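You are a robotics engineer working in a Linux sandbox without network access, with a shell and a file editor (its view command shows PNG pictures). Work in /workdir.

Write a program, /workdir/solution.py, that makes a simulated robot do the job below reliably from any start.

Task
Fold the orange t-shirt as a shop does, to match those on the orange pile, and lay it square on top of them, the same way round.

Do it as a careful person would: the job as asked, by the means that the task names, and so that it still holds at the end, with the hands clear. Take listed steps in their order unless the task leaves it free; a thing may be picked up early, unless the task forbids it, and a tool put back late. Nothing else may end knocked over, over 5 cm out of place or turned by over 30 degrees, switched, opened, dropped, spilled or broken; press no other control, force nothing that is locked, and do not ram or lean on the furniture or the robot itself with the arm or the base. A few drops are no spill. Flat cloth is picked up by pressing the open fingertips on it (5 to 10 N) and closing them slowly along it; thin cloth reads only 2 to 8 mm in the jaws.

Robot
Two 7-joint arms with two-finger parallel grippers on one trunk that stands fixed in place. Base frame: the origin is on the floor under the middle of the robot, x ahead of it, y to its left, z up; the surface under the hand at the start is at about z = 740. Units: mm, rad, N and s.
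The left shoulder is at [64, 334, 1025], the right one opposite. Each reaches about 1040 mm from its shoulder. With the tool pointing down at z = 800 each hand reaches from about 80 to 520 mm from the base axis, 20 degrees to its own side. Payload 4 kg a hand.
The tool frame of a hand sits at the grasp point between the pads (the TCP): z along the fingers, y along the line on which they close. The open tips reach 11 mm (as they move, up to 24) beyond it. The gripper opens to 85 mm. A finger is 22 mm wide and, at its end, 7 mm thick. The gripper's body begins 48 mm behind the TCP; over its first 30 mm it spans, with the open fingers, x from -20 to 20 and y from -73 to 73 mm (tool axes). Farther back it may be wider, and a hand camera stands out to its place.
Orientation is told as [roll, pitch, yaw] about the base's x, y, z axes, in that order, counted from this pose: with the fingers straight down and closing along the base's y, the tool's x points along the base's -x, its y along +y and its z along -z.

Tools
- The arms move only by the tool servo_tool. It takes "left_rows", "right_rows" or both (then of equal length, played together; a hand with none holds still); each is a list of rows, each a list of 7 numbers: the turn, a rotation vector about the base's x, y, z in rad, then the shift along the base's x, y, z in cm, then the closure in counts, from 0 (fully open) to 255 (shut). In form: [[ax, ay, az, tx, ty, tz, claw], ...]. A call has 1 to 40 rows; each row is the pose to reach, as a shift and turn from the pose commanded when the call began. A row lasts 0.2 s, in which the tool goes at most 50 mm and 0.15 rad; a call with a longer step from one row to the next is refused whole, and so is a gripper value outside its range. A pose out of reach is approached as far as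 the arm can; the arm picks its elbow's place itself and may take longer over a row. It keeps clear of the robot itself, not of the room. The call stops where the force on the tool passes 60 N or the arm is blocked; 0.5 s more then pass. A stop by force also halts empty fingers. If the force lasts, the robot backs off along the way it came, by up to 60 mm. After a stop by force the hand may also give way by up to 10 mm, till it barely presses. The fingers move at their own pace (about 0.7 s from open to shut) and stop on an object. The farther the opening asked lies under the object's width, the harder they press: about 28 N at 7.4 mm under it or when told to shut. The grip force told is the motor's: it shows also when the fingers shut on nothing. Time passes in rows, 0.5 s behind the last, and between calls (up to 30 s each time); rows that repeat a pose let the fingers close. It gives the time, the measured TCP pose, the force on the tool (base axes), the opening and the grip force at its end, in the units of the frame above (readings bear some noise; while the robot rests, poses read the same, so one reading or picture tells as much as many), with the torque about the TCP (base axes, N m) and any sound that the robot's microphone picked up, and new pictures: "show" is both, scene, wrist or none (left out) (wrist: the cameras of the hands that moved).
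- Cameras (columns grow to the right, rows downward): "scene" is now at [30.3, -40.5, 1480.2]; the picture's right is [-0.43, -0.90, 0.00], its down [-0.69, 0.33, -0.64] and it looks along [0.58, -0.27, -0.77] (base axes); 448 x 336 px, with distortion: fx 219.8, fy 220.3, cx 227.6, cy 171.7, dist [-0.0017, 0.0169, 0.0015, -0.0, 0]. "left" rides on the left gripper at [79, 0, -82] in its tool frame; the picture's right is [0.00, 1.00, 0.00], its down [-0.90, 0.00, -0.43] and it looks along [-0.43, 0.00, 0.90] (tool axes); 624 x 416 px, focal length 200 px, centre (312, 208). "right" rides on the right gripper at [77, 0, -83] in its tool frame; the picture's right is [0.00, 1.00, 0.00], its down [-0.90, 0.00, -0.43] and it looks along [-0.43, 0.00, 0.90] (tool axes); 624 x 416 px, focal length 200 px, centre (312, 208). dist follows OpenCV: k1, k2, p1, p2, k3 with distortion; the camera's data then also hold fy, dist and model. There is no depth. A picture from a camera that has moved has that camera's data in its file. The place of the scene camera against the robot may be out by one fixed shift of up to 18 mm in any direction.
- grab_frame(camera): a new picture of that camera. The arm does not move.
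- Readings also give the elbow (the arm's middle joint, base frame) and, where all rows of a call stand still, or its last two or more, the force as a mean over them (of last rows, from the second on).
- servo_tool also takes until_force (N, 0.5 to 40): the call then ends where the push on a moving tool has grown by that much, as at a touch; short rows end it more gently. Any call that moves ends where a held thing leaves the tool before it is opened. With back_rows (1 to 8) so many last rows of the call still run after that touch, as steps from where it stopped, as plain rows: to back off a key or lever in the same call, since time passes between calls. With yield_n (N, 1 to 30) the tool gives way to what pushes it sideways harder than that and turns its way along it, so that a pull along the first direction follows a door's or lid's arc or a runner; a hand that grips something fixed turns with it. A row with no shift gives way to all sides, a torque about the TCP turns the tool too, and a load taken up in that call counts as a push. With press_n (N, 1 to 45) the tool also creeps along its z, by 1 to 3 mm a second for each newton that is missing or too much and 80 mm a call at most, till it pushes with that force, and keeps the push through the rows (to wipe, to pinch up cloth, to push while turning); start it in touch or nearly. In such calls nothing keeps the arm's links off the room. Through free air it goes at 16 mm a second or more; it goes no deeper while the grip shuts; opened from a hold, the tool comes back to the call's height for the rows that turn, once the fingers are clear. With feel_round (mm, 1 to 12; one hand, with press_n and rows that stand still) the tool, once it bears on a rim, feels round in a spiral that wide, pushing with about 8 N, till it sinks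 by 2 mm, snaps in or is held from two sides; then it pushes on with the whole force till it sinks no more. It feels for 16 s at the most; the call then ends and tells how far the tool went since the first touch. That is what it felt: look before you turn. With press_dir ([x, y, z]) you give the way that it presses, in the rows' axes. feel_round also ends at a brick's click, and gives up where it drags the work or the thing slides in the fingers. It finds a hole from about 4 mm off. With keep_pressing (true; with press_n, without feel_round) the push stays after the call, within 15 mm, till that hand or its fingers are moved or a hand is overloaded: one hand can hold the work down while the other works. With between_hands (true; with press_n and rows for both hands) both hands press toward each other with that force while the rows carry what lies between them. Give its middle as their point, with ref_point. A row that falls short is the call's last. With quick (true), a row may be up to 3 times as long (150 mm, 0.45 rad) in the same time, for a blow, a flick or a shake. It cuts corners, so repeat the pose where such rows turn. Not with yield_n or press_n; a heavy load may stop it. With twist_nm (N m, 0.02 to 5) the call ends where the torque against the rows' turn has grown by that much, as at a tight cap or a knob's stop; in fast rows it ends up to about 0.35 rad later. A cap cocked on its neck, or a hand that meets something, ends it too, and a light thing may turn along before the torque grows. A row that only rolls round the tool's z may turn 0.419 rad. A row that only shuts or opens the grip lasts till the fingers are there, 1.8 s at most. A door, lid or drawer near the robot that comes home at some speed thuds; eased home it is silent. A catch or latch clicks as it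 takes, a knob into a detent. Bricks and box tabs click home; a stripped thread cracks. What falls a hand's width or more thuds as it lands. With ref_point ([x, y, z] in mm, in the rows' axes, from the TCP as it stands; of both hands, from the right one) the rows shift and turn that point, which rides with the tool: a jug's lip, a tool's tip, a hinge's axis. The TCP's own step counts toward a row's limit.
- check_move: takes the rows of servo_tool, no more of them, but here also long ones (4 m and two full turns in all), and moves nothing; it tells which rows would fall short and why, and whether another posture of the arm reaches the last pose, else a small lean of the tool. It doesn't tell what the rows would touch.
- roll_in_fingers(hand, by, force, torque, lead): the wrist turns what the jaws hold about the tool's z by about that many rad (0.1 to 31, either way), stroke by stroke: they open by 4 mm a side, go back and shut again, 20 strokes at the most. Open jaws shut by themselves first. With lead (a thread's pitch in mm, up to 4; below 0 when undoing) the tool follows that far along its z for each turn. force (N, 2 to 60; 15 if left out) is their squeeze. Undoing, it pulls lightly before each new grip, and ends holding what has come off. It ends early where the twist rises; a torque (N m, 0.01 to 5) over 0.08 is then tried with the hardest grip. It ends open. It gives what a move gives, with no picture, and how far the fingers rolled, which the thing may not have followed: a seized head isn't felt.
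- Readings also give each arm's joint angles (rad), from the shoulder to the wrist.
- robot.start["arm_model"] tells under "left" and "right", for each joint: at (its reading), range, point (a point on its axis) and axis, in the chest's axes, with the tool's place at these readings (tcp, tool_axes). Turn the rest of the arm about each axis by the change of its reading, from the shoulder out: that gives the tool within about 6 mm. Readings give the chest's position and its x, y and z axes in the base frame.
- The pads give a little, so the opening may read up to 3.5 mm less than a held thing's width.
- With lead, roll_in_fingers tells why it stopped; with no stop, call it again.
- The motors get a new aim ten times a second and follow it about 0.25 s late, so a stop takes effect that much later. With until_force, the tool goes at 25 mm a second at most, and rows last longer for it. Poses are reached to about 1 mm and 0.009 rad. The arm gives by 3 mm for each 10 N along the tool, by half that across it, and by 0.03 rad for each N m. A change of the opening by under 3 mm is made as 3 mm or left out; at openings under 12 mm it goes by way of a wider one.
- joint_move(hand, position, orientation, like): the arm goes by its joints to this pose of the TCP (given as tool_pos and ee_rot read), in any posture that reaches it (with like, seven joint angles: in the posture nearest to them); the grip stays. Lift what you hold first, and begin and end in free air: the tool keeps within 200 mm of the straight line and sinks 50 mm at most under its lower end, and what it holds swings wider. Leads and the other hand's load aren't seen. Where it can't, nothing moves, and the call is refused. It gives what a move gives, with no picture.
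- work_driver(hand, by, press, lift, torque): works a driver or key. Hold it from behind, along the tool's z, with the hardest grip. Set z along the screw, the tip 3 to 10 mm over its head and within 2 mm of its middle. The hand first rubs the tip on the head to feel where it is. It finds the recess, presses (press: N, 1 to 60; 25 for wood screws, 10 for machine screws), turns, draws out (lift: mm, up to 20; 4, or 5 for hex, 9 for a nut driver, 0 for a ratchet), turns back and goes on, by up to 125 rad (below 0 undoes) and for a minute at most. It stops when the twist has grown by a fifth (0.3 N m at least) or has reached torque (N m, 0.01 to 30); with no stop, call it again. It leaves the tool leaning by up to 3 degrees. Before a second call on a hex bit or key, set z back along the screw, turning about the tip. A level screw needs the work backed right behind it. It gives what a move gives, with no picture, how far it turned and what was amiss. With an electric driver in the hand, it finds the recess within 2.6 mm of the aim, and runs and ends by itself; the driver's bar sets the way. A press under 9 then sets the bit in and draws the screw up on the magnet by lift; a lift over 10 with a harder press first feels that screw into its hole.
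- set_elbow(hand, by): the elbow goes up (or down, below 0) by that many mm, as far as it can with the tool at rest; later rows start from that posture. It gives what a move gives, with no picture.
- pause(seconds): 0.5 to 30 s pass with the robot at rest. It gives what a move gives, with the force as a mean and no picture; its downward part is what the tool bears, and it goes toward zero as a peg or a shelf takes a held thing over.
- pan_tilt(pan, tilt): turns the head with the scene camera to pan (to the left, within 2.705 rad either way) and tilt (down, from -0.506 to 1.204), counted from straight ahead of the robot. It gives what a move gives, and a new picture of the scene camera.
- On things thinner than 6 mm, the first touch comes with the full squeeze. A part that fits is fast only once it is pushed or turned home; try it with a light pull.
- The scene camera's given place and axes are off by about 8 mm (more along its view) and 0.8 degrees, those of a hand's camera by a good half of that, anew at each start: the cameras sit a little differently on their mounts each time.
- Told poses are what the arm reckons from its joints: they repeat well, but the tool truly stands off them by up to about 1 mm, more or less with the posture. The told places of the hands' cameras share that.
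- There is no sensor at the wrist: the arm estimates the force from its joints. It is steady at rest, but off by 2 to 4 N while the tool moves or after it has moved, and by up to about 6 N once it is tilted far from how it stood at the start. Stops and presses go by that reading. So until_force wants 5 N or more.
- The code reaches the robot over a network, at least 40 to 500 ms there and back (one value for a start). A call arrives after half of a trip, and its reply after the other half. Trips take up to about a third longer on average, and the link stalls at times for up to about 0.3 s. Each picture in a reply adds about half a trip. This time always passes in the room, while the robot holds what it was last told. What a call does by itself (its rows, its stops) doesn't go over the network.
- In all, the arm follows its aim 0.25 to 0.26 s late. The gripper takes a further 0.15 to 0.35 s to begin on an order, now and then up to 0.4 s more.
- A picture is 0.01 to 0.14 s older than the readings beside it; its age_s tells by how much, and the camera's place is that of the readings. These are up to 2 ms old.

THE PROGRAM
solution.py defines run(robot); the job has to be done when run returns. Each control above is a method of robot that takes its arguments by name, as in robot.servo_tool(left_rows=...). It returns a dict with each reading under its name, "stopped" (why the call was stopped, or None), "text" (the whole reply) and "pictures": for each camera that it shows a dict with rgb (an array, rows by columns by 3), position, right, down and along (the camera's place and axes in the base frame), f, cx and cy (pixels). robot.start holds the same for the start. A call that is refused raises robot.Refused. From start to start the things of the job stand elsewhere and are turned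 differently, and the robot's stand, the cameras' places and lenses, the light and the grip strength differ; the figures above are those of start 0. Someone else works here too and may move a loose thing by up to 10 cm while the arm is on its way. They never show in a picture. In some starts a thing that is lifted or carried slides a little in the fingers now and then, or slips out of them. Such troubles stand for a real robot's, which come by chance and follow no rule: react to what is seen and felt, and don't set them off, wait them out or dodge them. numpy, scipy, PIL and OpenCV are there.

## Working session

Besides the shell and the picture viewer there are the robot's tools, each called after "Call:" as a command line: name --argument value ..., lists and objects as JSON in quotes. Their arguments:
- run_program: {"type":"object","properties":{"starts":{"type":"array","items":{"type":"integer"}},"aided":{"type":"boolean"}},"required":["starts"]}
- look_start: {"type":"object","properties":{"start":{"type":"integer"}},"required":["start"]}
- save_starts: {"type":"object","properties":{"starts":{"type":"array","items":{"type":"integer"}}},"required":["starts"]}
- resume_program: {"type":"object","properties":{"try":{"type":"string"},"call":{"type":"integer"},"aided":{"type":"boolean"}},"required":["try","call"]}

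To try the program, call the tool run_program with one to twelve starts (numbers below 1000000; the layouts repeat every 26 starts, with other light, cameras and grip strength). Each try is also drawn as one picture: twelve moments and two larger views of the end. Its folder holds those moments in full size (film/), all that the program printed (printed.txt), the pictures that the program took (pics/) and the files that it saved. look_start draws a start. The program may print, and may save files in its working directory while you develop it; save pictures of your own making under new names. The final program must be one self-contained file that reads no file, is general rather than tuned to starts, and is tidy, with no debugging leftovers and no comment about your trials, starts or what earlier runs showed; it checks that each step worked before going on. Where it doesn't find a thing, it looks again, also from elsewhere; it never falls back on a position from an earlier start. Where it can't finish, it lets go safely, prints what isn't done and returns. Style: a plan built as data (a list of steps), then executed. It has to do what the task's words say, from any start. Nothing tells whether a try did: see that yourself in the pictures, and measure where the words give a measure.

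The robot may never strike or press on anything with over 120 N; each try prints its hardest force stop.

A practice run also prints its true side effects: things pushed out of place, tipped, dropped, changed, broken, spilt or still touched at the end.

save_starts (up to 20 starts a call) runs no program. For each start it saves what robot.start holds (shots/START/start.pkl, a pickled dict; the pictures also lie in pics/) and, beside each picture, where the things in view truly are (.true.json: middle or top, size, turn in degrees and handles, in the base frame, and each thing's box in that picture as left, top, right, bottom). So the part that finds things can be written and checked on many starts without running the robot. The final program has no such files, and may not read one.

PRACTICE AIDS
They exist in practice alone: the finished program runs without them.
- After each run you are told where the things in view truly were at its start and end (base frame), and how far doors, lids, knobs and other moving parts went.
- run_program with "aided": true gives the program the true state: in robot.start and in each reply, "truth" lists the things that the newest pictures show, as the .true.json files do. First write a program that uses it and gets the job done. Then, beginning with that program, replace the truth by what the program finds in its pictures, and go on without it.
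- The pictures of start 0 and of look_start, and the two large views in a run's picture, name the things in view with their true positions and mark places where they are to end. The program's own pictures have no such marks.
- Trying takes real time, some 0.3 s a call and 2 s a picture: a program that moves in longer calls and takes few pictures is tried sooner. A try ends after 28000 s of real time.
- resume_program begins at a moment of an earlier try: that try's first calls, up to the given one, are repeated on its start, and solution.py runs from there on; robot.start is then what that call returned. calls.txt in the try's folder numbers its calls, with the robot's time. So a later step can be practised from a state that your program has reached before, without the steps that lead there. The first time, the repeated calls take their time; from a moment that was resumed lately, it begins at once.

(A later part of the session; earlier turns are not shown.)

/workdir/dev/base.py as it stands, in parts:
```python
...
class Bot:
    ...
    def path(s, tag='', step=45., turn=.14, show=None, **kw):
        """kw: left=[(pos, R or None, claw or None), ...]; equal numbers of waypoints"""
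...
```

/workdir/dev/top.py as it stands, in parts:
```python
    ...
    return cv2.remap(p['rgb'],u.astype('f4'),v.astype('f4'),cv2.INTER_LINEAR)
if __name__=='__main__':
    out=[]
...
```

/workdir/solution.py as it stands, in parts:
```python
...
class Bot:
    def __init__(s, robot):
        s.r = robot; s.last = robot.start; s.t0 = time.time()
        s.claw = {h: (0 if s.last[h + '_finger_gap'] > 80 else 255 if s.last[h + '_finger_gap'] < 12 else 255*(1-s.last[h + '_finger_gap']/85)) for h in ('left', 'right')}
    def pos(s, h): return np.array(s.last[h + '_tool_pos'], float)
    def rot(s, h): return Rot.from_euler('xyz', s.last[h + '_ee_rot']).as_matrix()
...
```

View /workdir/runs/004_start7/film.png

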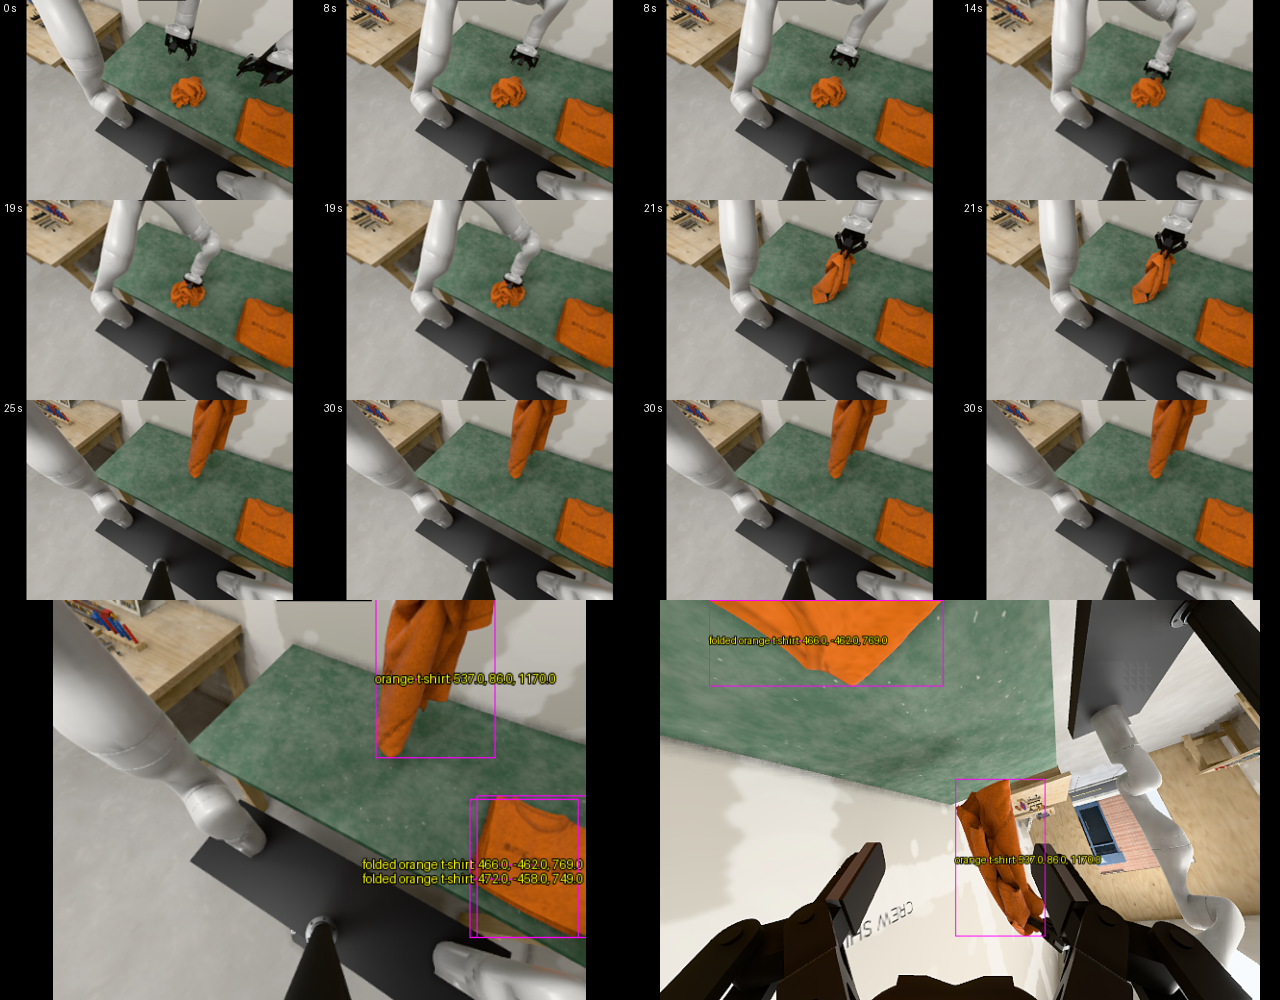

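```bash
cd /workdir; cat > dev/mont.py <<'E'
import sys,cv2,numpy as np,os
def mont(files,out,cols=3,w=624,h=416):
    ims=[]
    for f in files:
        im=cv2.imread(f) if isinstance(f,str) else f
        s=min(w/im.shape[1],h/im.shape[0]); im=cv2.resize(im,None,fx=s,fy=s,interpolation=cv2.INTER_AREA if s<1 else cv2.INTER_CUBIC)
        c=np.zeros((h,w,3),'u1'); c[:im.shape[0],:im.shape[1]]=im[:h,:w]
        if isinstance(f,str): cv2.putText(c,os.path.basename(f)[:-4],(3,14),0,.5,(255,0,0),2)
        ims.append(c)
    while len(ims)%cols: ims.append(np.zeros((h,w,3),'u1'))
    cv2.imwrite(out,np.vstack([np.hstack(ims[i:i+cols]) for i in range(0,len(ims),cols)]))
if __name__=='__main__':
    mont(sys.argv[4:],'/tmp/m.png',int(sys.argv[1]),int(sys.argv[2]),int(sys.argv[3]))
E
P=runs/004_start7/pics; python3 dev/mont.py 2 936 624 $P/015_left.png $P/016_left.png $P/015_right.png $P/016_right.png
```

```text
(no output)
```

View /tmp/m.png

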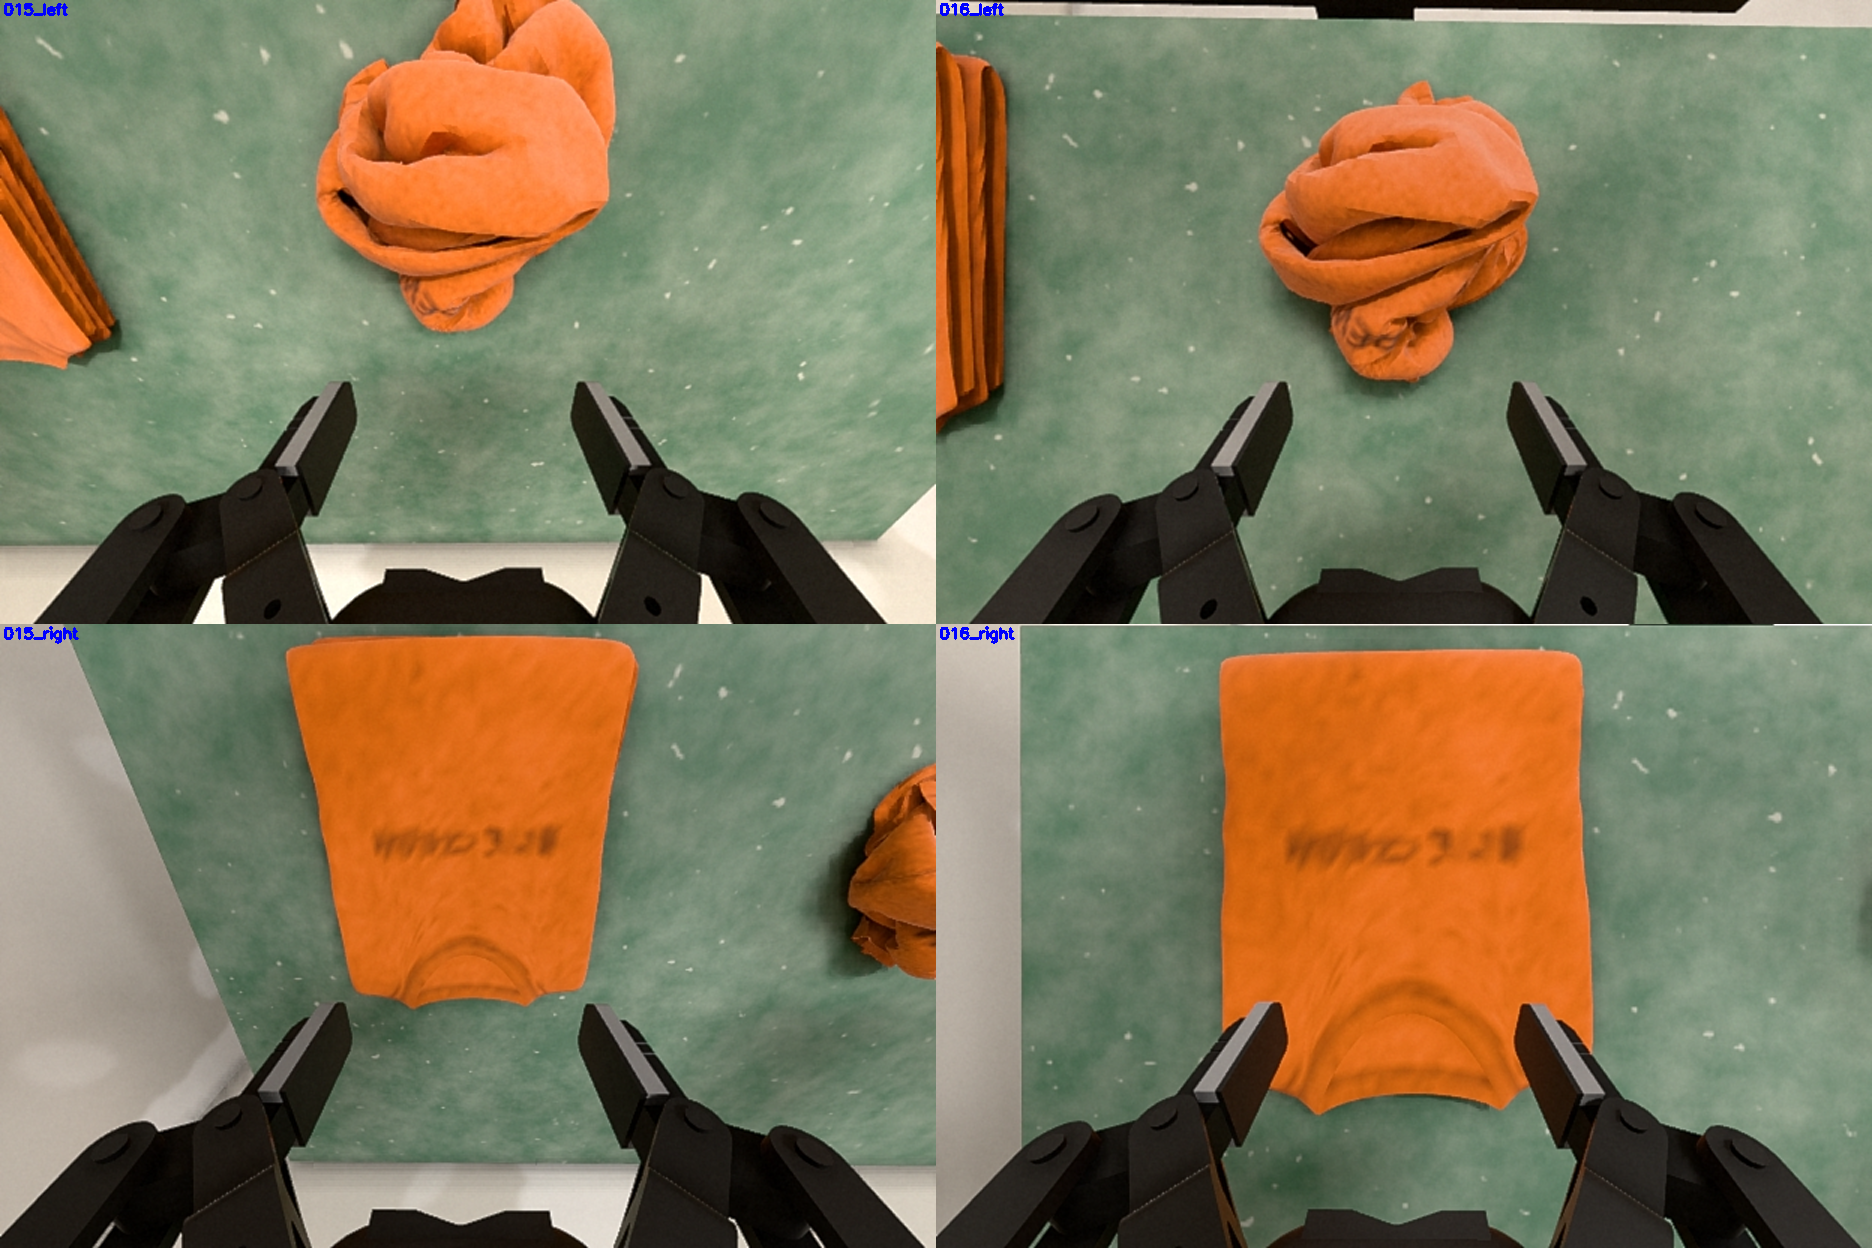

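```bash
cd /workdir; cat > dev/kin.py <<'E'
import numpy as np, pickle
from scipy.spatial.transform import Rotation as Rot
M=pickle.load(open('/workdir/shots/0/start.pkl','rb'))['arm_model']
CH=np.array([0,0,1024.7])
def rodr(a,t):
    K=np.array([[0,-a[2],a[1]],[a[2],0,-a[0]],[-a[1],a[0],0]]); return np.eye(3)+np.sin(t)*K+(1-np.cos(t))*K@K
class Arm:
    def __init__(s,h):
        m=M[h]; s.at=np.array(m['at']); s.rng=np.array(m['range']); s.pt=np.array(m['point'])+CH; s.ax=np.array(m['axis']); s.ax/=np.linalg.norm(s.ax,axis=1)[:,None]
        s.tcp=np.array(m['tcp'])+CH; s.R=np.array(m['tool_axes']).T
    def fk(s,q):
        R=np.eye(3); t=np.zeros(3); P=[];A=[]
        for i in range(7):
            P.append(R@s.pt[i]+t); A.append(R@s.ax[i])
            Ri=rodr(s.ax[i],q[i]-s.at[i]); t=t+R@(s.pt[i]-Ri@s.pt[i]); R=R@Ri
        return R@s.tcp+t,R@s.R,np.array(P),np.array(A)
    def ik(s,p,R,q,it=40):
        q=np.array(q,float)
        for k in range(it):
            pp,RR,P,A=s.fk(q)
            e=np.r_[p-pp,300*Rot.from_matrix(R@RR.T).as_rotvec()]
            if np.linalg.norm(e)<.2: break
            J=np.vstack([np.cross(A,pp-P).T,300*A.T])
            w=np.clip(np.minimum(q-s.rng[:,0],s.rng[:,1]-q)/.4,.03,1)
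            d=w*(J.T@np.linalg.solve((J*w)@J.T+100*np.eye(6),e))
            d*=min(1,.3/np.abs(d).max())
            q=np.clip(q+d,s.rng[:,0],s.rng[:,1])
        return q,np.linalg.norm(e)
if __name__=='__main__':
    for h in('left','right'):
        a=Arm(h); p,R,P,A=a.fk(np.zeros(7)); print(h,p.round(),R.round(2),P.round(),A.round(2),sep='\n')
E
python3 dev/kin.py | paste -sd' ' | sed 's/  */ /g'; P=runs/004_start7/pics; python3 dev/mont.py 3 624 416 $P/019_left.png $P/020_left.png $P/022_left.png $P/023_left.png $P/023_right.png $P/023_scene.png
```

```text
left [ 60. 329. 2069.] [[-1. -0. -0.] [ 0. -1. -0.] [-0. -0. 1.]] [[ 60. 330. 896.] [ 60. 335. 1025.] [ 60. 342. 1235.] [ 60. 335. 1445.] [ 60. 329. 1654.] [ 60. 329. 1760.] [ 60. 329. 1927.]] [[ 0. 0. -1.] [-0. 1. 0.] [-0. -0. 1.] [ 0. 1. -0.] [-0. 0. 1.] [ 0. 1. -0.] [-0. -0. 1.]] right [ 60. -329. 2069.] [[-1. 0. -0.] [-0. -1. -0.] [-0. -0. 1.]] [[ 60. -330. 896.] [ 60. -335. 1025.] [ 60. -342. 1235.] [ 60. -335. 1445.] [ 60. -329. 1654.] [ 60. -329. 1760.] [ 60. -329. 1927.]] [[ 0. 0. 1.] [ 0. 1. 0.] [ 0. 0. -1.] [-0. 1. -0.] [ 0. 0. -1.] [-0. 1. 0.] [ 0. 0. -1.]]
```

View /tmp/m.png

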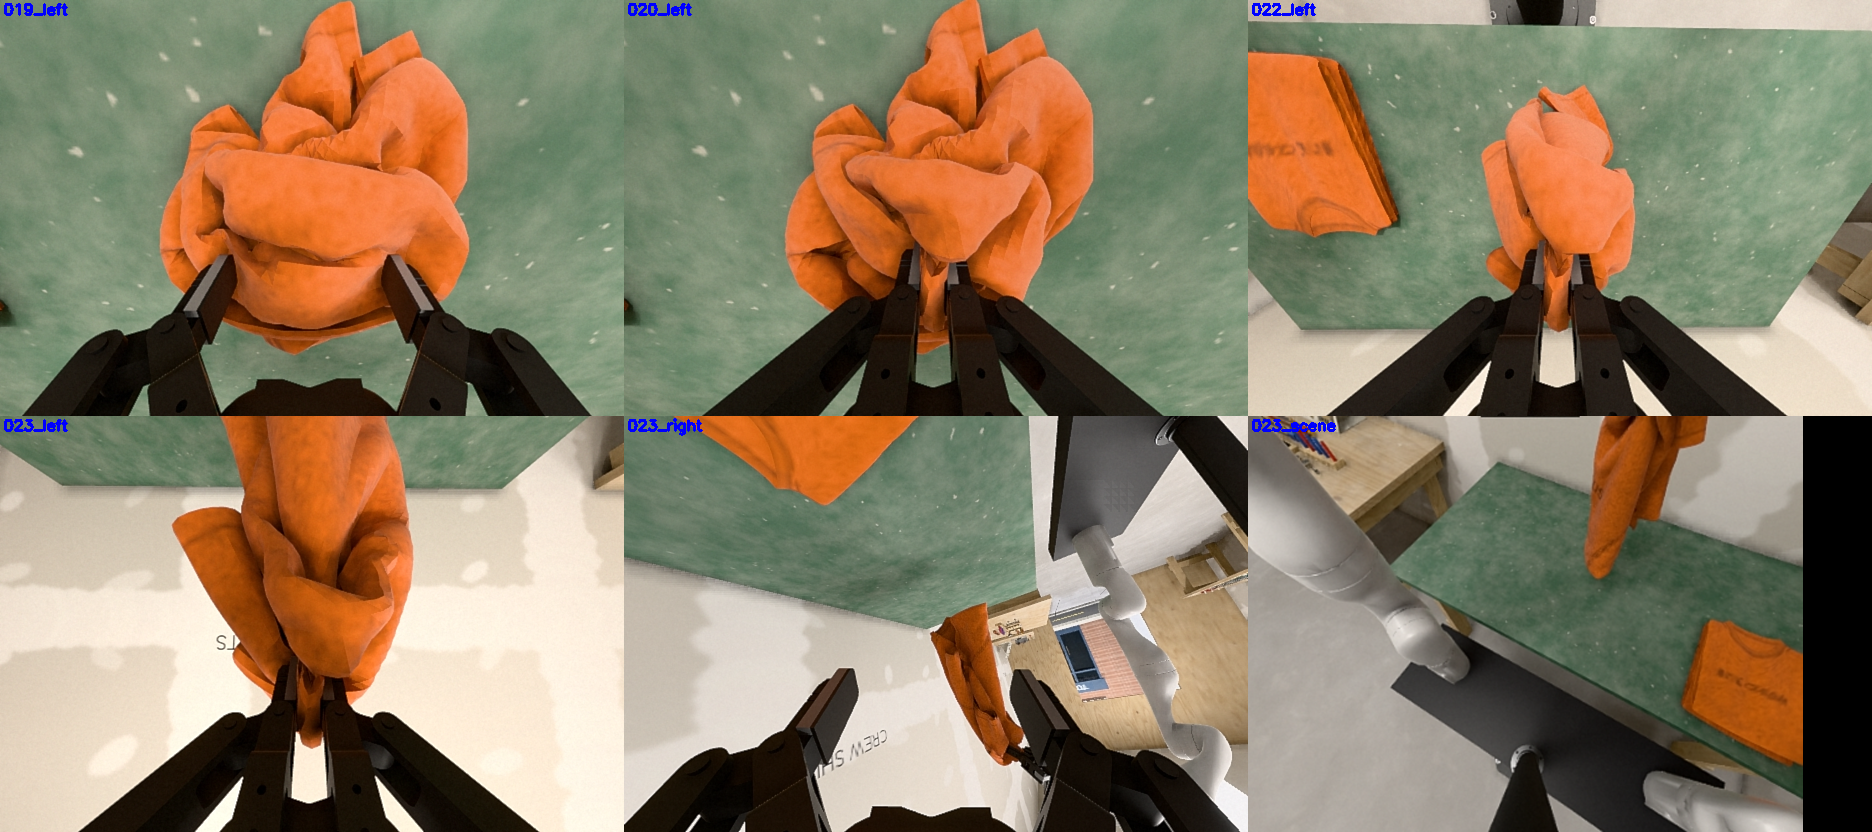

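```bash
cd /workdir; cat > dev/base.py <<'E'
import time, math
import numpy as np
import cv2
from scipy.spatial.transform import Rotation as Rot

HANDS = ('left', 'right')
SHOULDER = {'left': np.array([60., 335., 1025.]), 'right': np.array([60., -335., 1025.])}
UPPER_ARM, FOREARM, HAND_LENGTH = 420., 315., 309.
R_DOWN = np.diag([-1., 1., -1.])
ROW_S = 0.2
UP = np.array([0., 0., 1.])

def vec(*v): return np.array(v, float)
def unit(v): return np.asarray(v, float) / max(np.linalg.norm(v), 1e-9)
def wrap(a, period=360.): return (a + period / 2) % period - period / 2
def angle_of(v): return math.degrees(math.atan2(v[1], v[0]))
def along(deg): return vec(math.cos(math.radians(deg)), math.sin(math.radians(deg)))
def at(xy, z): return vec(xy[0], xy[1], z)
def other(h): return 'right' if h == 'left' else 'left'
def claw_for(gap): return int(round(255 * (1 - gap / 85.)))
def tip_reach(gap): return min(24., math.sqrt(57.15 ** 2 - (gap / 2 - 4.9) ** 2) - 32.)

def tool_axes(heading, tilt, spin=0.):
    """Fingers leaning by tilt toward heading, camera on the upper side, then spun about the fingers."""
    return Rot.from_euler('ZYZ', [heading, 180 - tilt, 180 - spin], degrees=True).as_matrix()

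def heading_to(h, p): return angle_of(np.asarray(p)[:2] - SHOULDER[h][:2])

def comfortable(h, p, R, reach=715.):
    w = p - HAND_LENGTH * R[:, 2] - SHOULDER[h]
    d = np.linalg.norm(w)
    if not 265 < d < reach: return False
    e = w / d
    a = (UPPER_ARM ** 2 - FOREARM ** 2 + d * d) / (2 * d)
    elbow = a * e + math.sqrt(UPPER_ARM ** 2 - a * a) * unit(UP - e[2] * e)
    return unit(w - elbow) @ R[:, 2] > math.cos(math.radians(108))

def easy_tilt(h, p, heading=None, least=0.):
    heading = heading_to(h, p) if heading is None else heading
    for t in np.arange(least, 131, 2.):
        if comfortable(h, p, tool_axes(heading, t)): return t
    return None

def easy(h, p, least=0., spin=0.):
    t = easy_tilt(h, p, least=least)
    if t is None: t = 90 + math.degrees(math.atan2(p[2] - 1025, np.linalg.norm(p[:2] - SHOULDER[h][:2]))); print('  out of reach', h, p)
    return tool_axes(heading_to(h, p), t, spin)

class Bot:
    def __init__(s, robot):
        s.r = robot; s.last = robot.start; s.t0 = time.time()
        s.claw = {h: claw_for(s.gap(h)) if s.gap(h) > 20 else 255 for h in HANDS}
        s.cmd = {h: (s.pos(h), s.rot(h)) for h in HANDS}
        s.truth = None; s.note(robot.start)
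    def pos(s, h): return np.array(s.last[h + '_tool_pos'], float)
    def rot(s, h): return Rot.from_euler('xyz', s.last[h + '_ee_rot']).as_matrix() @ R_DOWN
    def gap(s, h): return s.last[h + '_finger_gap']
    def note(s, reply):
        if 'left_tool_pos' in reply: s.last = reply
        for t in reply.get('truth', []) or []:
            if 'neck' in t: s.truth = t
        return reply
    def log(s, tag, hands=HANDS):
        l = s.last
        print('[%4.0f|%5.1f] %-8s' % (time.time() - s.t0, l['time'], tag), *['%s %s F%s g%.1f' % (h[0], np.round(s.pos(h)).astype(int).tolist(), np.round(l[h + '_force']).astype(int).tolist(), s.gap(h)) for h in hands], 'STOP ' + str(l['stopped']) if l['stopped'] else '')
    def tr(s):
        t = s.truth
        if t: print('      T', np.array(t['own_corners']).astype(int).tolist(), 'neck', np.array(t['neck']).astype(int).tolist(), 'open', t['lies_open'], 'top', t['top_z'])
    def ready(s, h, p, R=None):
        R = easy(h, p) if R is None else R
        phi = math.radians(heading_to(h, p))
        rpy = Rot.from_matrix(R @ R_DOWN).as_euler('xyz')
        s.note(s.r.joint_move(hand=h, position=[float(v) for v in p], orientation=[float(v) for v in rpy], like=[-phi if h == 'left' else phi, .4, 0., 1.3, 0., 1.2, 0.]))
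        s.cmd[h] = (s.pos(h), s.rot(h)); s.log('ready', [h])
    def go(s, tag, *legs, show=None, **kw):
        """A leg: dict(left=(p, R), right=..., claw={hand: n}, speed=mm/s, rows=least rows)."""
        hands = [h for h in HANDS if any(h in g or h in g.get('claw', {}) for g in legs)]
        cur = dict(s.cmd); seq = {h: [] for h in hands}
        for g in legs:
            n = g.get('rows', 1); tg = {}; sp = g.get('speed', 400.)
            for h in hands:
                p, R = g.get(h, (None, None))
                p = cur[h][0] if p is None else np.array(p, float); R = cur[h][1] if R is None else R
                rv = Rot.from_matrix(R @ cur[h][1].T).as_rotvec()
                n = max(n, math.ceil(np.linalg.norm(p - cur[h][0]) / (sp * ROW_S) - 1e-6), math.ceil(np.linalg.norm(rv) / min(.25, max(.1, sp * .00056))))
                tg[h] = (p, R, rv)
            for h in hands:
                p, R, rv = tg[h]; c0 = s.claw[h]; c1 = g.get('claw', {}).get(h, c0)
                for k in range(1, n + 1):
                    f = k / n
                    seq[h].append((cur[h][0] + (p - cur[h][0]) * f, Rot.from_rotvec(rv * f).as_matrix() @ cur[h][1], c0 + (c1 - c0) * f if g.get('ramp') else c1))
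                cur[h] = (p, R); s.claw[h] = c1
        N = len(seq[hands[0]])
        for a in range(0, N, 40):
            args = dict(kw); big = False
            for h in hands:
                p0, R0 = s.cmd[h]; part = seq[h][a:a + 40]
                rows = np.array([[*Rot.from_matrix(R @ R0.T).as_rotvec(), *((p - p0) / 10), round(c)] for p, R, c in part])
                prev = [(p0, R0)] + [q[:2] for q in part]
                big |= any(np.linalg.norm(u[0] - v[0]) > 49.5 or Rot.from_matrix(u[1] @ v[1].T).magnitude() > .147 for u, v in zip(prev, prev[1:]))
                args[h + '_rows'] = [[*map(float, r[:6]), int(r[6])] for r in rows]
                s.cmd[h] = part[-1][:2]
            if big: args['quick'] = True
            if show and a + 40 >= N: args['show'] = show
            s.note(s.r.servo_tool(**args))
            bad = False
            for h in hands:
                e = np.linalg.norm(s.pos(h) - s.cmd[h][0]); er = Rot.from_matrix(s.rot(h) @ s.cmd[h][1].T).magnitude()
                if s.last['stopped'] or e > 10 or er > .08 or 'press_n' in kw:
                    if e > 10 or er > .08: print('   SHORT', h, round(e), round(er, 2), s.last[h + '_joint angles'], [l for l in s.last['text'].split('\n') if 'short' in l or 'note' in l])
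                    s.cmd[h] = (s.pos(h), s.rot(h)); bad = True
            if s.last['stopped']: break
        s.log(tag, hands)
        if show: s.tr()
        return s.last
    def grab(s, *cams):
        out = [s.note(s.r.grab_frame(camera=c))['pictures'][c] for c in cams]
        s.tr(); return out
    def head(s, p):
        d = np.array(p, float) - vec(0, 0, 1480)
        return s.note(s.r.pan_tilt(pan=math.atan2(d[1], d[0]), tilt=min(1.2, math.atan2(-d[2], np.hypot(d[0], d[1])))))
E
cat > dev/e2.py <<'E'
TZ = 740.
def pinch(b, h, xy, close_deg, gap=45., depth=2.5, z0=TZ, lift=60, show=None):
    phi = heading_to(h, xy); p = at(xy, z0 + tip_reach(gap) - depth)
    R = tool_axes(phi, 0, wrap(close_deg - (phi + 90), 180))
    if not comfortable(h, p + 70 * UP, R):
        t = easy_tilt(h, p + 70 * UP); R = tool_axes(phi, t)
        p = at(xy, z0 - depth + 11 * math.sin(math.radians(t))) - tip_reach(gap) * R[:, 2]
    b.go('down', {h: (p + 70 * UP, R), 'claw': {h: claw_for(gap)}}, {h: (p + 12 * UP, R), 'speed': 200}, {h: (p, R), 'speed': 40}, show=show)
    b.go('shut', {'claw': {h: 255}, 'ramp': True, 'rows': 5, h: (p + (24 - tip_reach(gap)) * UP, R)}, {'rows': 3}, {h: (p + lift * UP, R), 'speed': 150}, show=show)

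def run(robot):
    b = Bot(robot); T = b.truth
    variant = {427.1: 'neck', 484.6: 'hem', 484.0: 'neck'}[robot.start['left_tool_pos'][0]]
    L, R_ = 'left', 'right'
    b.ready(L, vec(420, 400, 1100)); b.ready(R_, vec(420, -400, 1100))
    b.head((500, 50, 900))
    c = np.array(T['centre'][:2])
    tip = np.array(T['neck'][:2] if variant == 'neck' else T['own_corners'][0][:2])
    d = unit(tip - c)
    pinch(b, L, tip - d * (25 if variant == 'neck' else 15), angle_of(d) + 90, gap=80 if variant == 'neck' else 60, show='wrist')
    Lh = 800 if variant == 'neck' else 930
    p1 = vec(500, 50, 1150); p2 = vec(480, 0, TZ + Lh + 40); pr = vec(400, -480, 1200)
    b.go('hang', {L: (p1, easy(L, p1, 30))}, {L: (p2, easy(L, p2, 80)), R_: (pr, tool_axes(70, 100))}, {'rows': 3}, show='both')
    p3 = vec(450, -120, TZ + Lh - 80); p4 = vec(450, -120 + Lh - 120, TZ + 120); pr = vec(480, -250, 1080)
    b.go('line', {L: (p3, easy(L, p3, 70))}, {L: (p4, easy(L, p4, 20)), R_: (pr, easy(R_, pr, 20))}, show='both')
    T = b.truth; pts = np.array(T['own_corners'])[:, :2]
    tip = pts[np.argmin(pts[:, 1])]; d = unit(tip - p4[:2])
    pinch(b, R_, tip - d * 20, angle_of(d) + 90, gap=60, show='wrist')
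    span = np.linalg.norm(b.pos(L) - b.pos(R_)); print('span', span)
    yc = 130
    def both(x, z, w, least=0):
        pl = vec(x, yc + w / 2, z); pr = vec(x, yc - w / 2, z)
        return {L: (pl, easy(L, pl, least)), R_: (pr, easy(R_, pr, least))}
    b.go('up', both(550, 1100, span - 60, 30), both(600, 1400, span - 60, 60), {'rows': 2}, show='both')
    pl, pr = b.pos(L), b.pos(R_)
    b.go('stretch', {L: (pl + vec(0, 80, 0), None), R_: (pr - vec(0, 80, 0), None), 'speed': 100}, until_force=6, show='both')
    span = np.linalg.norm(b.pos(L) - b.pos(R_)) - 15; print('span', span)
    b.go('lay', both(850, 1330, span, 60), both(750, 1180, span, 50), both(400, 850, span, 10), {**both(330, 790, span, 0), 'speed': 200})
    b.go('open', {'claw': {L: 100, R_: 100}, 'rows': 4}, both(330, 900, span + 60), {**both(600, 1200, 700, 35), 'claw': {L: 0, R_: 0}}, show='both')
E
cat > dev/mock.py <<'E'
import sys,pickle,json,glob,numpy as np,importlib.util
from scipy.spatial.transform import Rotation as Rot
sys.path.insert(0,'/workdir/dev')
from kin import Arm
RD=np.diag([-1.,1,-1])
class Refused(Exception): pass
class Mock:
    Refused=Refused
    def __init__(s,n):
        s.start=pickle.load(open(f'/workdir/shots/{n}/start.pkl','rb'))
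        s.start['truth']=[t for f in glob.glob(f'/workdir/shots/{n}/pics/*.true.json') for t in json.load(open(f))['things']]
        s.arm={h:Arm(h) for h in('left','right')}; s.q={h:np.array(s.start[h+'_joint angles']) for h in s.arm}; s.t=0; s.gap={h:85. for h in s.arm}
    def reply(s):
        d=dict(s.start); d['time']=s.t; d['text']=''
        for h in s.arm:
            p,R,_,_=s.arm[h].fk(s.q[h]); d[h+'_tool_pos']=p.tolist(); d[h+'_ee_rot']=Rot.from_matrix(R@RD).as_euler('xyz').tolist(); d[h+'_joint angles']=s.q[h].round(2).tolist(); d[h+'_finger_gap']=s.gap[h]
        return d
    def servo_tool(s,quick=False,**k):
        for h in s.arm:
            rows=k.get(h+'_rows')
            if not rows: continue
            assert len(rows)<=40; n=len(rows)
            p0,R0,_,_=s.arm[h].fk(s.q[h]); prev=np.zeros(7); mx=0
            for i,r in enumerate(rows):
                r=np.array(r,float); f=3 if quick else 1
                assert np.linalg.norm(r[3:6]-prev[3:6])<=5*f and (Rot.from_rotvec(r[:3])*Rot.from_rotvec(prev[:3]).inv()).magnitude()<=.15*f,(i,r,prev)
                assert 0<=r[6]<=255
                prev=r; q,e=s.arm[h].ik(p0+10*r[3:6],Rot.from_rotvec(r[:3]).as_matrix()@R0,s.q[h])
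                mx=max(mx,np.abs(q-s.q[h]).max()/.2); s.q[h]=q
                if e>3: print('   MOCK short',h,i,round(e),(p0+10*r[3:6]).round(),q.round(2))
            if mx>1.6: print('   MOCK joint speed',h,round(mx,2))
            s.gap[h]=max(4,85*(1-r[6]/255))
        s.t+=n*.2+.85
        return s.reply()
    def joint_move(s,hand,position,orientation,like):
        s.q[hand],e=s.arm[hand].ik(np.array(position),Rot.from_euler('xyz',orientation).as_matrix()@RD,like,100)
        if e>3: print('   MOCK joint_move short',e)
        s.t+=4; return s.reply()
    def grab_frame(s,**k): s.t+=.5; return s.reply()
    pan_tilt=pause=grab_frame
if __name__=='__main__':
    sp=importlib.util.spec_from_file_location('sol','/workdir/solution.py'); m=importlib.util.module_from_spec(sp); sp.loader.exec_module(m)
    for n in sys.argv[1:]: m.run(Mock(int(n)))
E
cat dev/base.py dev/e2.py > solution.py; python3 -c "
from solution import *
print(tool_axes(0,30).round(2)); print(tool_axes(0,0,30).round(2))"; python3 dev/mock.py 7 16 | grep -v '   T '
```

```text
[[ 0.87  0.    0.5 ]
 [ 0.   -1.    0.  ]
 [ 0.5   0.   -0.87]]
[[ 0.87  0.5   0.  ]
 [ 0.5  -0.87  0.  ]
 [ 0.    0.   -1.  ]]
[   0|  4.0] ready    l [420, 400, 1100] F[0, 0, 0] g85.0 
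[   0|  8.0] ready    r [420, -400, 1100] F[0, 0, 0] g85.0 
[   0| 11.3] down     l [564, 68, 751] F[0, 0, 0] g80.0 
[   0| 14.2] shut     l [564, 68, 811] F[0, 0, 0] g4.0 
   MOCK joint speed right 1.79
[   0| 18.6] hang     l [480, 0, 1580] F[0, 0, 0] g4.0 r [400, -480, 1200] F[0, 0, 0] g85.0 
   MOCK joint speed right 1.93
[   0| 22.5] line     l [450, 560, 860] F[0, 0, 0] g4.0 r [480, -250, 1080] F[0, 0, 0] g85.0 
[   0| 25.4] down     r [377, -7, 757] F[0, 0, 0] g60.0 
[   0| 28.2] shut     r [377, -7, 817] F[0, 0, 0] g4.0 
span 573.516315988094
[   0| 31.5] up       l [600, 387, 1400] F[0, 0, 0] g4.0 r [600, -127, 1400] F[0, 0, 0] g4.0 
[   0| 33.3] stretch  l [600, 467, 1400] F[0, 0, 0] g4.0 r [600, -207, 1400] F[0, 0, 0] g4.0 
span 658.4657040144125
[   0| 37.6] lay      l [330, 459, 790] F[0, 0, 0] g4.0 r [330, -199, 790] F[0, 0, 0] g4.0 
[   0| 40.8] open     l [600, 480, 1200] F[0, 0, 0] g85.0 r [600, -220, 1200] F[0, 0, 0] g85.0 
[   0|  4.0] ready    l [420, 400, 1100] F[0, 0, 0] g85.0 
[   0|  8.0] ready    r [420, -400, 1100] F[0, 0, 0] g85.0 
[   0| 11.3] down     l [435, 65, 757] F[0, 0, 0] g60.0 
[   0| 14.2] shut     l [435, 65, 817] F[0, 0, 0] g4.0 Traceback (most recent call last):
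  File "/workdir/dev/mock.py", line 43, in <module>
    for n in sys.argv[1:]: m.run(Mock(int(n)))
                           ~~~~~^^^^^^^^^^^^^^
  File "/workdir/solution.py", line 144, in run
    b.go('hang', {L: (p1, easy(L, p1, 30))}, {L: (p2, easy(L, p2, 80)), R_: (pr, tool_axes(70, 100))}, {'rows': 3}, show='both')
    ~~~~^^^^^^^^^^^^^^^^^^^^^^^^^^^^^^^^^^^^^^^^^^^^^^^^^^^^^^^^^^^^^^^^^^^^^^^^^^^^^^^^^^^^^^^^^^^^^^^^^^^^^^^^^^^^^^^^^^^^^^^^
  File "/workdir/solution.py", line 105, in go
    s.note(s.r.servo_tool(**args))
           ~~~~~~~~~~~~~~^^^^^^^^
  File "/workdir/dev/mock.py", line 27, in servo_tool
    assert 0<=r[6]<=255
           ^^^^^^^^^^^^
AssertionError
```

```bash
cd /workdir; sed -i 's|def claw_for(gap): return int(round(255 \* (1 - gap / 85.)))|def claw_for(gap): return max(0, int(round(255 * (1 - gap / 85.))))|' dev/base.py; cat dev/base.py dev/e2.py > solution.py; python3 dev/mock.py 16 21 | grep MOCK
```

```text
   MOCK joint speed right 1.79
   MOCK joint speed left 1.79
   MOCK joint speed right 1.66
   MOCK joint speed left 1.74
   MOCK joint speed right 1.79
   MOCK joint speed right 1.93
```

Call:
run_program --starts '[7,16,21]' --aided true

```text
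start 7: the program ran to its end; ended at 62 s after 13 calls; force stops 0; side effects: none; picture: runs/005_start7/film.png
truly, at the start (base frame, mm): orange t-shirt middle [449.0, 61.0, 781.0], its own corners (two of the hem, then the upper outer ends) [[309.0, 87.0, 742.0], [447.0, 79.0, 741.0], [374.0, -27.0, 743.0], [370.0, 130.0, 741.0]], the middle of its top edge [589.0, 70.0, 749.0], 13% lying open; folded orange t-shirt middle [466.0, -462.0, 769.0], turned -89.0 degrees; folded orange t-shirt middle [472.0, -458.0, 749.0], turned -91.0 degrees
truly, at the end (base frame, mm): orange t-shirt middle [363.0, 188.0, 759.0], its own corners (two of the hem, then the upper outer ends) [[327.0, -127.0, 748.0], [355.0, -125.0, 747.0], [493.0, 306.0, 754.0], [481.0, 309.0, 741.0]], the middle of its top edge [333.0, 406.0, 779.0], 26% lying open
[  16|  8.4] ready    l [420, 400, 1100] F[-1, 0, 0] g85.1 
[  32| 16.6] ready    r [420, -400, 1100] F[-3, -1, 0] g85.1 
[  77| 21.3] down     l [566, 66, 756] F[0, -2, 9] g81.5 
      T [[309, 87, 742], [448, 79, 741], [374, -27, 743], [370, 130, 741]] neck [590, 71, 749] open 0.13 top 880.0
[ 161| 24.3] shut     l [564, 69, 810] F[-1, 0, -2] g10.1 
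      T [[309, 87, 742], [448, 79, 742], [374, -27, 742], [370, 130, 741]] neck [584, 75, 794] open 0.13 top 888.0
[ 304| 29.8] hang     l [481, 1, 1580] F[2, -1, -4] g9.5 r [400, -481, 1200] F[-1, -1, -4] g85.1 
      T [[516, -27, 1019], [496, -32, 1036], [546, -19, 1284], [560, 10, 1262]] neck [498, -9, 1597] open 0.07 top 1601.0
[ 427| 35.2] line     l [450, 560, 860] F[0, -1, 0] g9.2 r [480, -250, 1080] F[-2, 0, 1] g85.1 
      T [[448, 75, 742], [483, 81, 743], [390, 358, 741], [387, 392, 741]] neck [470, 575, 850] open 0.24 top 886.0
[ 488| 39.0] down     r [452, 96, 765] F[-2, -2, 12] g61.9 
      T [[448, 75, 741], [483, 81, 741], [390, 358, 741], [387, 392, 741]] neck [470, 575, 850] open 0.24 top 886.0
[ 608| 45.0] shut     r [448, 95, 816] F[-2, -1, -1] g7.9 
      T [[438, 73, 775], [455, 82, 768], [390, 358, 741], [387, 392, 741]] neck [470, 575, 850] open 0.22 top 886.0
span 467.32436272892943
[ 696| 48.6] up       l [601, 333, 1399] F[-2, -2, -1] g9.2 r [600, -74, 1400] F[-1, -1, -4] g7.6 
      T [[621, -57, 1357], [637, -65, 1364], [616, 281, 1098], [608, 297, 1078]] neck [628, 336, 1409] open 0.14 top 1430.0
   SHORT left 39 0.01 [0.304, -0.056, 0.429, 1.262, -0.126, 0.899, 0.159] []
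   SHORT right 41 0.01 [-1.799, -0.229, -1.665, 1.129, -0.735, 1.052, 0.524] []
[ 773| 52.2] stretch  l [601, 374, 1400] F[1, -6, -2] g9.2 r [599, -112, 1400] F[-1, 2, -3] g7.6 STOP stopped in row 4 (left hand): the force on the tool changed by as much as was asked; the commanded pose now lies on the row's line, as far along as the tool got
      T [[618, -93, 1355], [634, -105, 1362], [606, 271, 1113], [595, 286, 1091]] neck [629, 377, 1409] open 0.14 top 1426.0
span 471.80580317001153
[ 879| 57.5] lay      l [329, 367, 790] F[2, 0, 2] g9.2 r [331, -108, 791] F[-2, -1, 3] g7.2 
[ 950| 61.7] open     l [600, 481, 1200] F[-1, -2, -2] g85.1 r [601, -222, 1201] F[-3, 1, -1] g85.1 
      T [[327, -127, 748], [355, -125, 747], [493, 306, 754], [481, 309, 741]] neck [333, 406, 779] open 0.26 top 829.0

start 16: the program ran to its end; ended at 58 s after 13 calls; force stops 0; side effects: none; picture: runs/005_start16/film.png
truly, at the start (base frame, mm): orange t-shirt middle [529.0, -21.0, 781.0], its own corners (two of the hem, then the upper outer ends) [[424.0, 75.0, 742.0], [537.0, -5.0, 741.0], [419.0, -55.0, 743.0], [499.0, 79.0, 741.0]], the middle of its top edge [653.0, -88.0, 749.0], 13% lying open; folded orange t-shirt middle [466.0, -462.0, 769.0], turned -89.0 degrees; folded orange t-shirt middle [472.0, -458.0, 749.0], turned -91.0 degrees
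truly, at the end (base frame, mm): orange t-shirt middle [417.0, 183.0, 754.0], its own corners (two of the hem, then the upper outer ends) [[334.0, 452.0, 759.0], [682.0, 216.0, 747.0], [312.0, -166.0, 755.0], [390.0, 385.0, 777.0]], the middle of its top edge [463.0, 90.0, 748.0], 37% lying open
[  15|  7.5] ready    l [420, 400, 1100] F[1, -1, 0] g85.2 
[  30| 15.5] ready    r [420, -400, 1100] F[2, 0, -2] g85.2 
[  68| 19.4] down     l [436, 65, 760] F[0, 1, 8] g61.6 
      T [[423, 75, 742], [537, -5, 741], [419, -55, 743], [499, 79, 741]] neck [653, -88, 749] open 0.13 top 879.0
[ 173| 23.6] shut     l [435, 65, 817] F[0, -1, -2] g7.2 
      T [[424, 77, 792], [533, -3, 742], [418, -58, 743], [478, 72, 741]] neck [653, -88, 750] open 0.12 top 881.0
[ 287| 28.5] hang     l [480, 0, 1709] F[-1, 2, -1] g7.2 r [400, -480, 1200] F[-1, 2, -1] g85.2 
      T [[500, -13, 1695], [471, 45, 1347], [526, 40, 1067], [461, -33, 1669]] neck [508, -62, 1353] open 0.06 top 1745.0
[ 388| 33.8] line     l [452, 688, 860] F[-1, -2, -2] g6.4 r [481, -250, 1080] F[0, 0, -1] g85.2 
      T [[447, 686, 833], [417, 362, 752], [459, 151, 741], [460, 645, 830]] neck [546, 377, 758] open 0.25 top 871.0
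[ 435| 36.8] down     r [460, 172, 760] F[-1, 0, 4] g60.8 
      T [[447, 686, 834], [417, 362, 752], [458, 151, 741], [460, 645, 830]] neck [546, 377, 758] open 0.25 top 871.0
[ 492| 40.6] shut     r [459, 171, 817] F[1, 1, -2] g5.2 
      T [[447, 686, 834], [416, 363, 752], [452, 151, 792], [460, 645, 830]] neck [546, 376, 758] open 0.24 top 871.0
span 519.0916007796696
[ 555| 44.4] up       l [600, 359, 1399] F[-1, -1, -2] g6.0 r [600, -100, 1400] F[-2, 1, -1] g4.8 
      T [[614, 361, 1376], [557, 63, 1259], [609, -93, 1370], [609, 310, 1365]] neck [673, 74, 1218] open 0.19 top 1424.0
[ 628| 48.3] stretch  l [600, 438, 1398] F[-1, -4, -2] g6.0 r [600, -179, 1400] F[-2, 3, -1] g4.8 
      T [[614, 440, 1375], [679, 57, 1323], [609, -172, 1370], [626, 376, 1395]] neck [668, 82, 1291] open 0.19 top 1423.0
span 602.5034412859575
[ 729| 53.5] lay      l [330, 431, 790] F[0, -1, 0] g4.8 r [330, -171, 790] F[2, 2, -2] g4.8 
[ 768| 57.4] open     l [600, 480, 1199] F[0, -1, -2] g85.2 r [601, -221, 1200] F[0, 0, 1] g85.2 
      T [[334, 452, 759], [682, 216, 747], [312, -166, 755], [390, 385, 777]] neck [463, 90, 748] open 0.37 top 790.0

start 21: the program ran to its end; ended at 57 s after 13 calls; force stops 0; side effects: none; picture: runs/005_start21/film.png
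truly, at the start (base frame, mm): orange t-shirt middle [513.0, 13.0, 781.0], its own corners (two of the hem, then the upper outer ends) [[371.0, 23.0, 742.0], [509.0, 31.0, 741.0], [449.0, -82.0, 743.0], [427.0, 73.0, 741.0]], the middle of its top edge [652.0, 38.0, 749.0], 13% lying open; folded orange t-shirt middle [516.0, -412.0, 769.0], turned -89.0 degrees; folded orange t-shirt middle [522.0, -408.0, 749.0], turned -91.0 degrees
truly, at the end (base frame, mm): orange t-shirt middle [388.0, 254.0, 744.0], its own corners (two of the hem, then the upper outer ends) [[676.0, 62.0, 742.0], [348.0, -147.0, 751.0], [522.0, 332.0, 748.0], [495.0, 505.0, 747.0]], the middle of its top edge [194.0, 422.0, 700.0], 53% lying open
[  17|  8.7] ready    l [420, 400, 1100] F[2, 1, 0] g85.2 
[  33| 16.6] ready    r [420, -400, 1100] F[0, 3, -1] g85.2 
[  97| 21.1] down     l [629, 31, 757] F[1, -2, 8] g80.7 
      T [[371, 23, 742], [510, 31, 741], [449, -82, 743], [427, 73, 741]] neck [652, 38, 749] open 0.13 top 880.0
[ 186| 23.8] shut     l [626, 34, 809] F[0, 0, -1] g11.1 
      T [[371, 23, 742], [510, 31, 742], [449, -82, 742], [427, 73, 741]] neck [642, 39, 800] open 0.13 top 885.0
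[ 316| 28.8] hang     l [480, 0, 1580] F[-1, 0, 3] g10.5 r [400, -480, 1200] F[-3, -3, -2] g85.2 
      T [[516, -21, 1017], [482, -49, 1040], [547, -11, 1288], [547, 20, 1259]] neck [495, -5, 1597] open 0.07 top 1599.0
[ 421| 33.5] line     l [451, 559, 861] F[2, -1, -1] g9.9 r [480, -250, 1080] F[-1, 0, -1] g85.2 
      T [[443, 89, 742], [472, 69, 743], [438, 322, 742], [381, 405, 741]] neck [469, 574, 856] open 0.23 top 888.0
[ 468| 36.4] down     r [472, 90, 763] F[-4, 0, 10] g61.5 
      T [[443, 89, 740], [470, 68, 748], [438, 322, 742], [381, 405, 741]] neck [469, 574, 857] open 0.23 top 888.0
[ 532| 39.9] shut     r [471, 89, 817] F[0, 2, -2] g3.3 
      T [[467, 92, 742], [472, 74, 807], [438, 322, 742], [381, 405, 741]] neck [469, 574, 856] open 0.22 top 888.0
span 471.787356761497
[ 598| 43.7] up       l [600, 336, 1400] F[0, -2, 0] g9.9 r [601, -75, 1400] F[-2, -2, -3] g3.3 
      T [[647, 16, 956], [601, -75, 1380], [622, 321, 1092], [607, 394, 1080]] neck [622, 340, 1411] open 0.16 top 1420.0
[ 669| 47.8] stretch  l [600, 410, 1399] F[0, -4, 0] g9.9 r [600, -147, 1399] F[-3, 1, -4] g3.6 STOP stopped in row 5 (right hand): the force on the tool changed by as much as was asked; the commanded pose now lies on the row's line, as far along as the tool got
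      T [[628, 31, 1000], [601, -147, 1380], [611, 272, 1124], [597, 463, 1076]] neck [622, 415, 1410] open 0.12 top 1420.0
span 542.2003050968297
[ 760| 52.6] lay      l [330, 402, 791] F[2, -2, 2] g9.9 r [330, -143, 790] F[0, 4, 0] g3.3 
[ 821| 56.6] open     l [600, 480, 1200] F[0, -1, 0] g85.2 r [601, -222, 1201] F[-2, 0, -3] g85.2 
      T [[676, 62, 742], [348, -147, 751], [522, 332, 748], [495, 505, 747]] neck [194, 420, 700] open 0.53 top 779.0
```

```bash
cd /workdir; ls runs/005_start7/pics/*.png | xargs -n1 basename | paste -sd' '; F=""; for s in 7 16 21; do P=runs/005_start$s/pics; F="$F $P/006_right.png $P/007_right.png $P/011_scene.png $P/013_left.png"; done; python3 dev/mont.py 4 480 320 $F
```

```text
000_left.png 000_right.png 000_scene.png 005_scene.png 006_left.png 007_left.png 009_left.png 009_right.png 009_scene.png 010_left.png 010_right.png 010_scene.png 011_right.png 012_right.png 014_left.png 014_right.png 014_scene.png 015_left.png 015_right.png 015_scene.png 018_left.png 018_right.png 018_scene.png[ WARN:0@0.006] global loadsave.cpp:275 findDecoder imread_('runs/005_start7/pics/006_right.png'): can't open/read file: check file path/integrity
Traceback (most recent call last):
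  File "/workdir/dev/mont.py", line 13, in <module>
    mont(sys.argv[4:],'/tmp/m.png',int(sys.argv[1]),int(sys.argv[2]),int(sys.argv[3]))
    ~~~~^^^^^^^^^^^^^^^^^^^^^^^^^^^^^^^^^^^^^^^^^^^^^^^^^^^^^^^^^^^^^^^^^^^^^^^^^^^^^^
  File "/workdir/dev/mont.py", line 6, in mont
    s=min(w/im.shape[1],h/im.shape[0]); im=cv2.resize(im,None,fx=s,fy=s,interpolation=cv2.INTER_AREA if s<1 else cv2.INTER_CUBIC)
            ^^^^^^^^
AttributeError: 'NoneType' object has no attribute 'shape'
```

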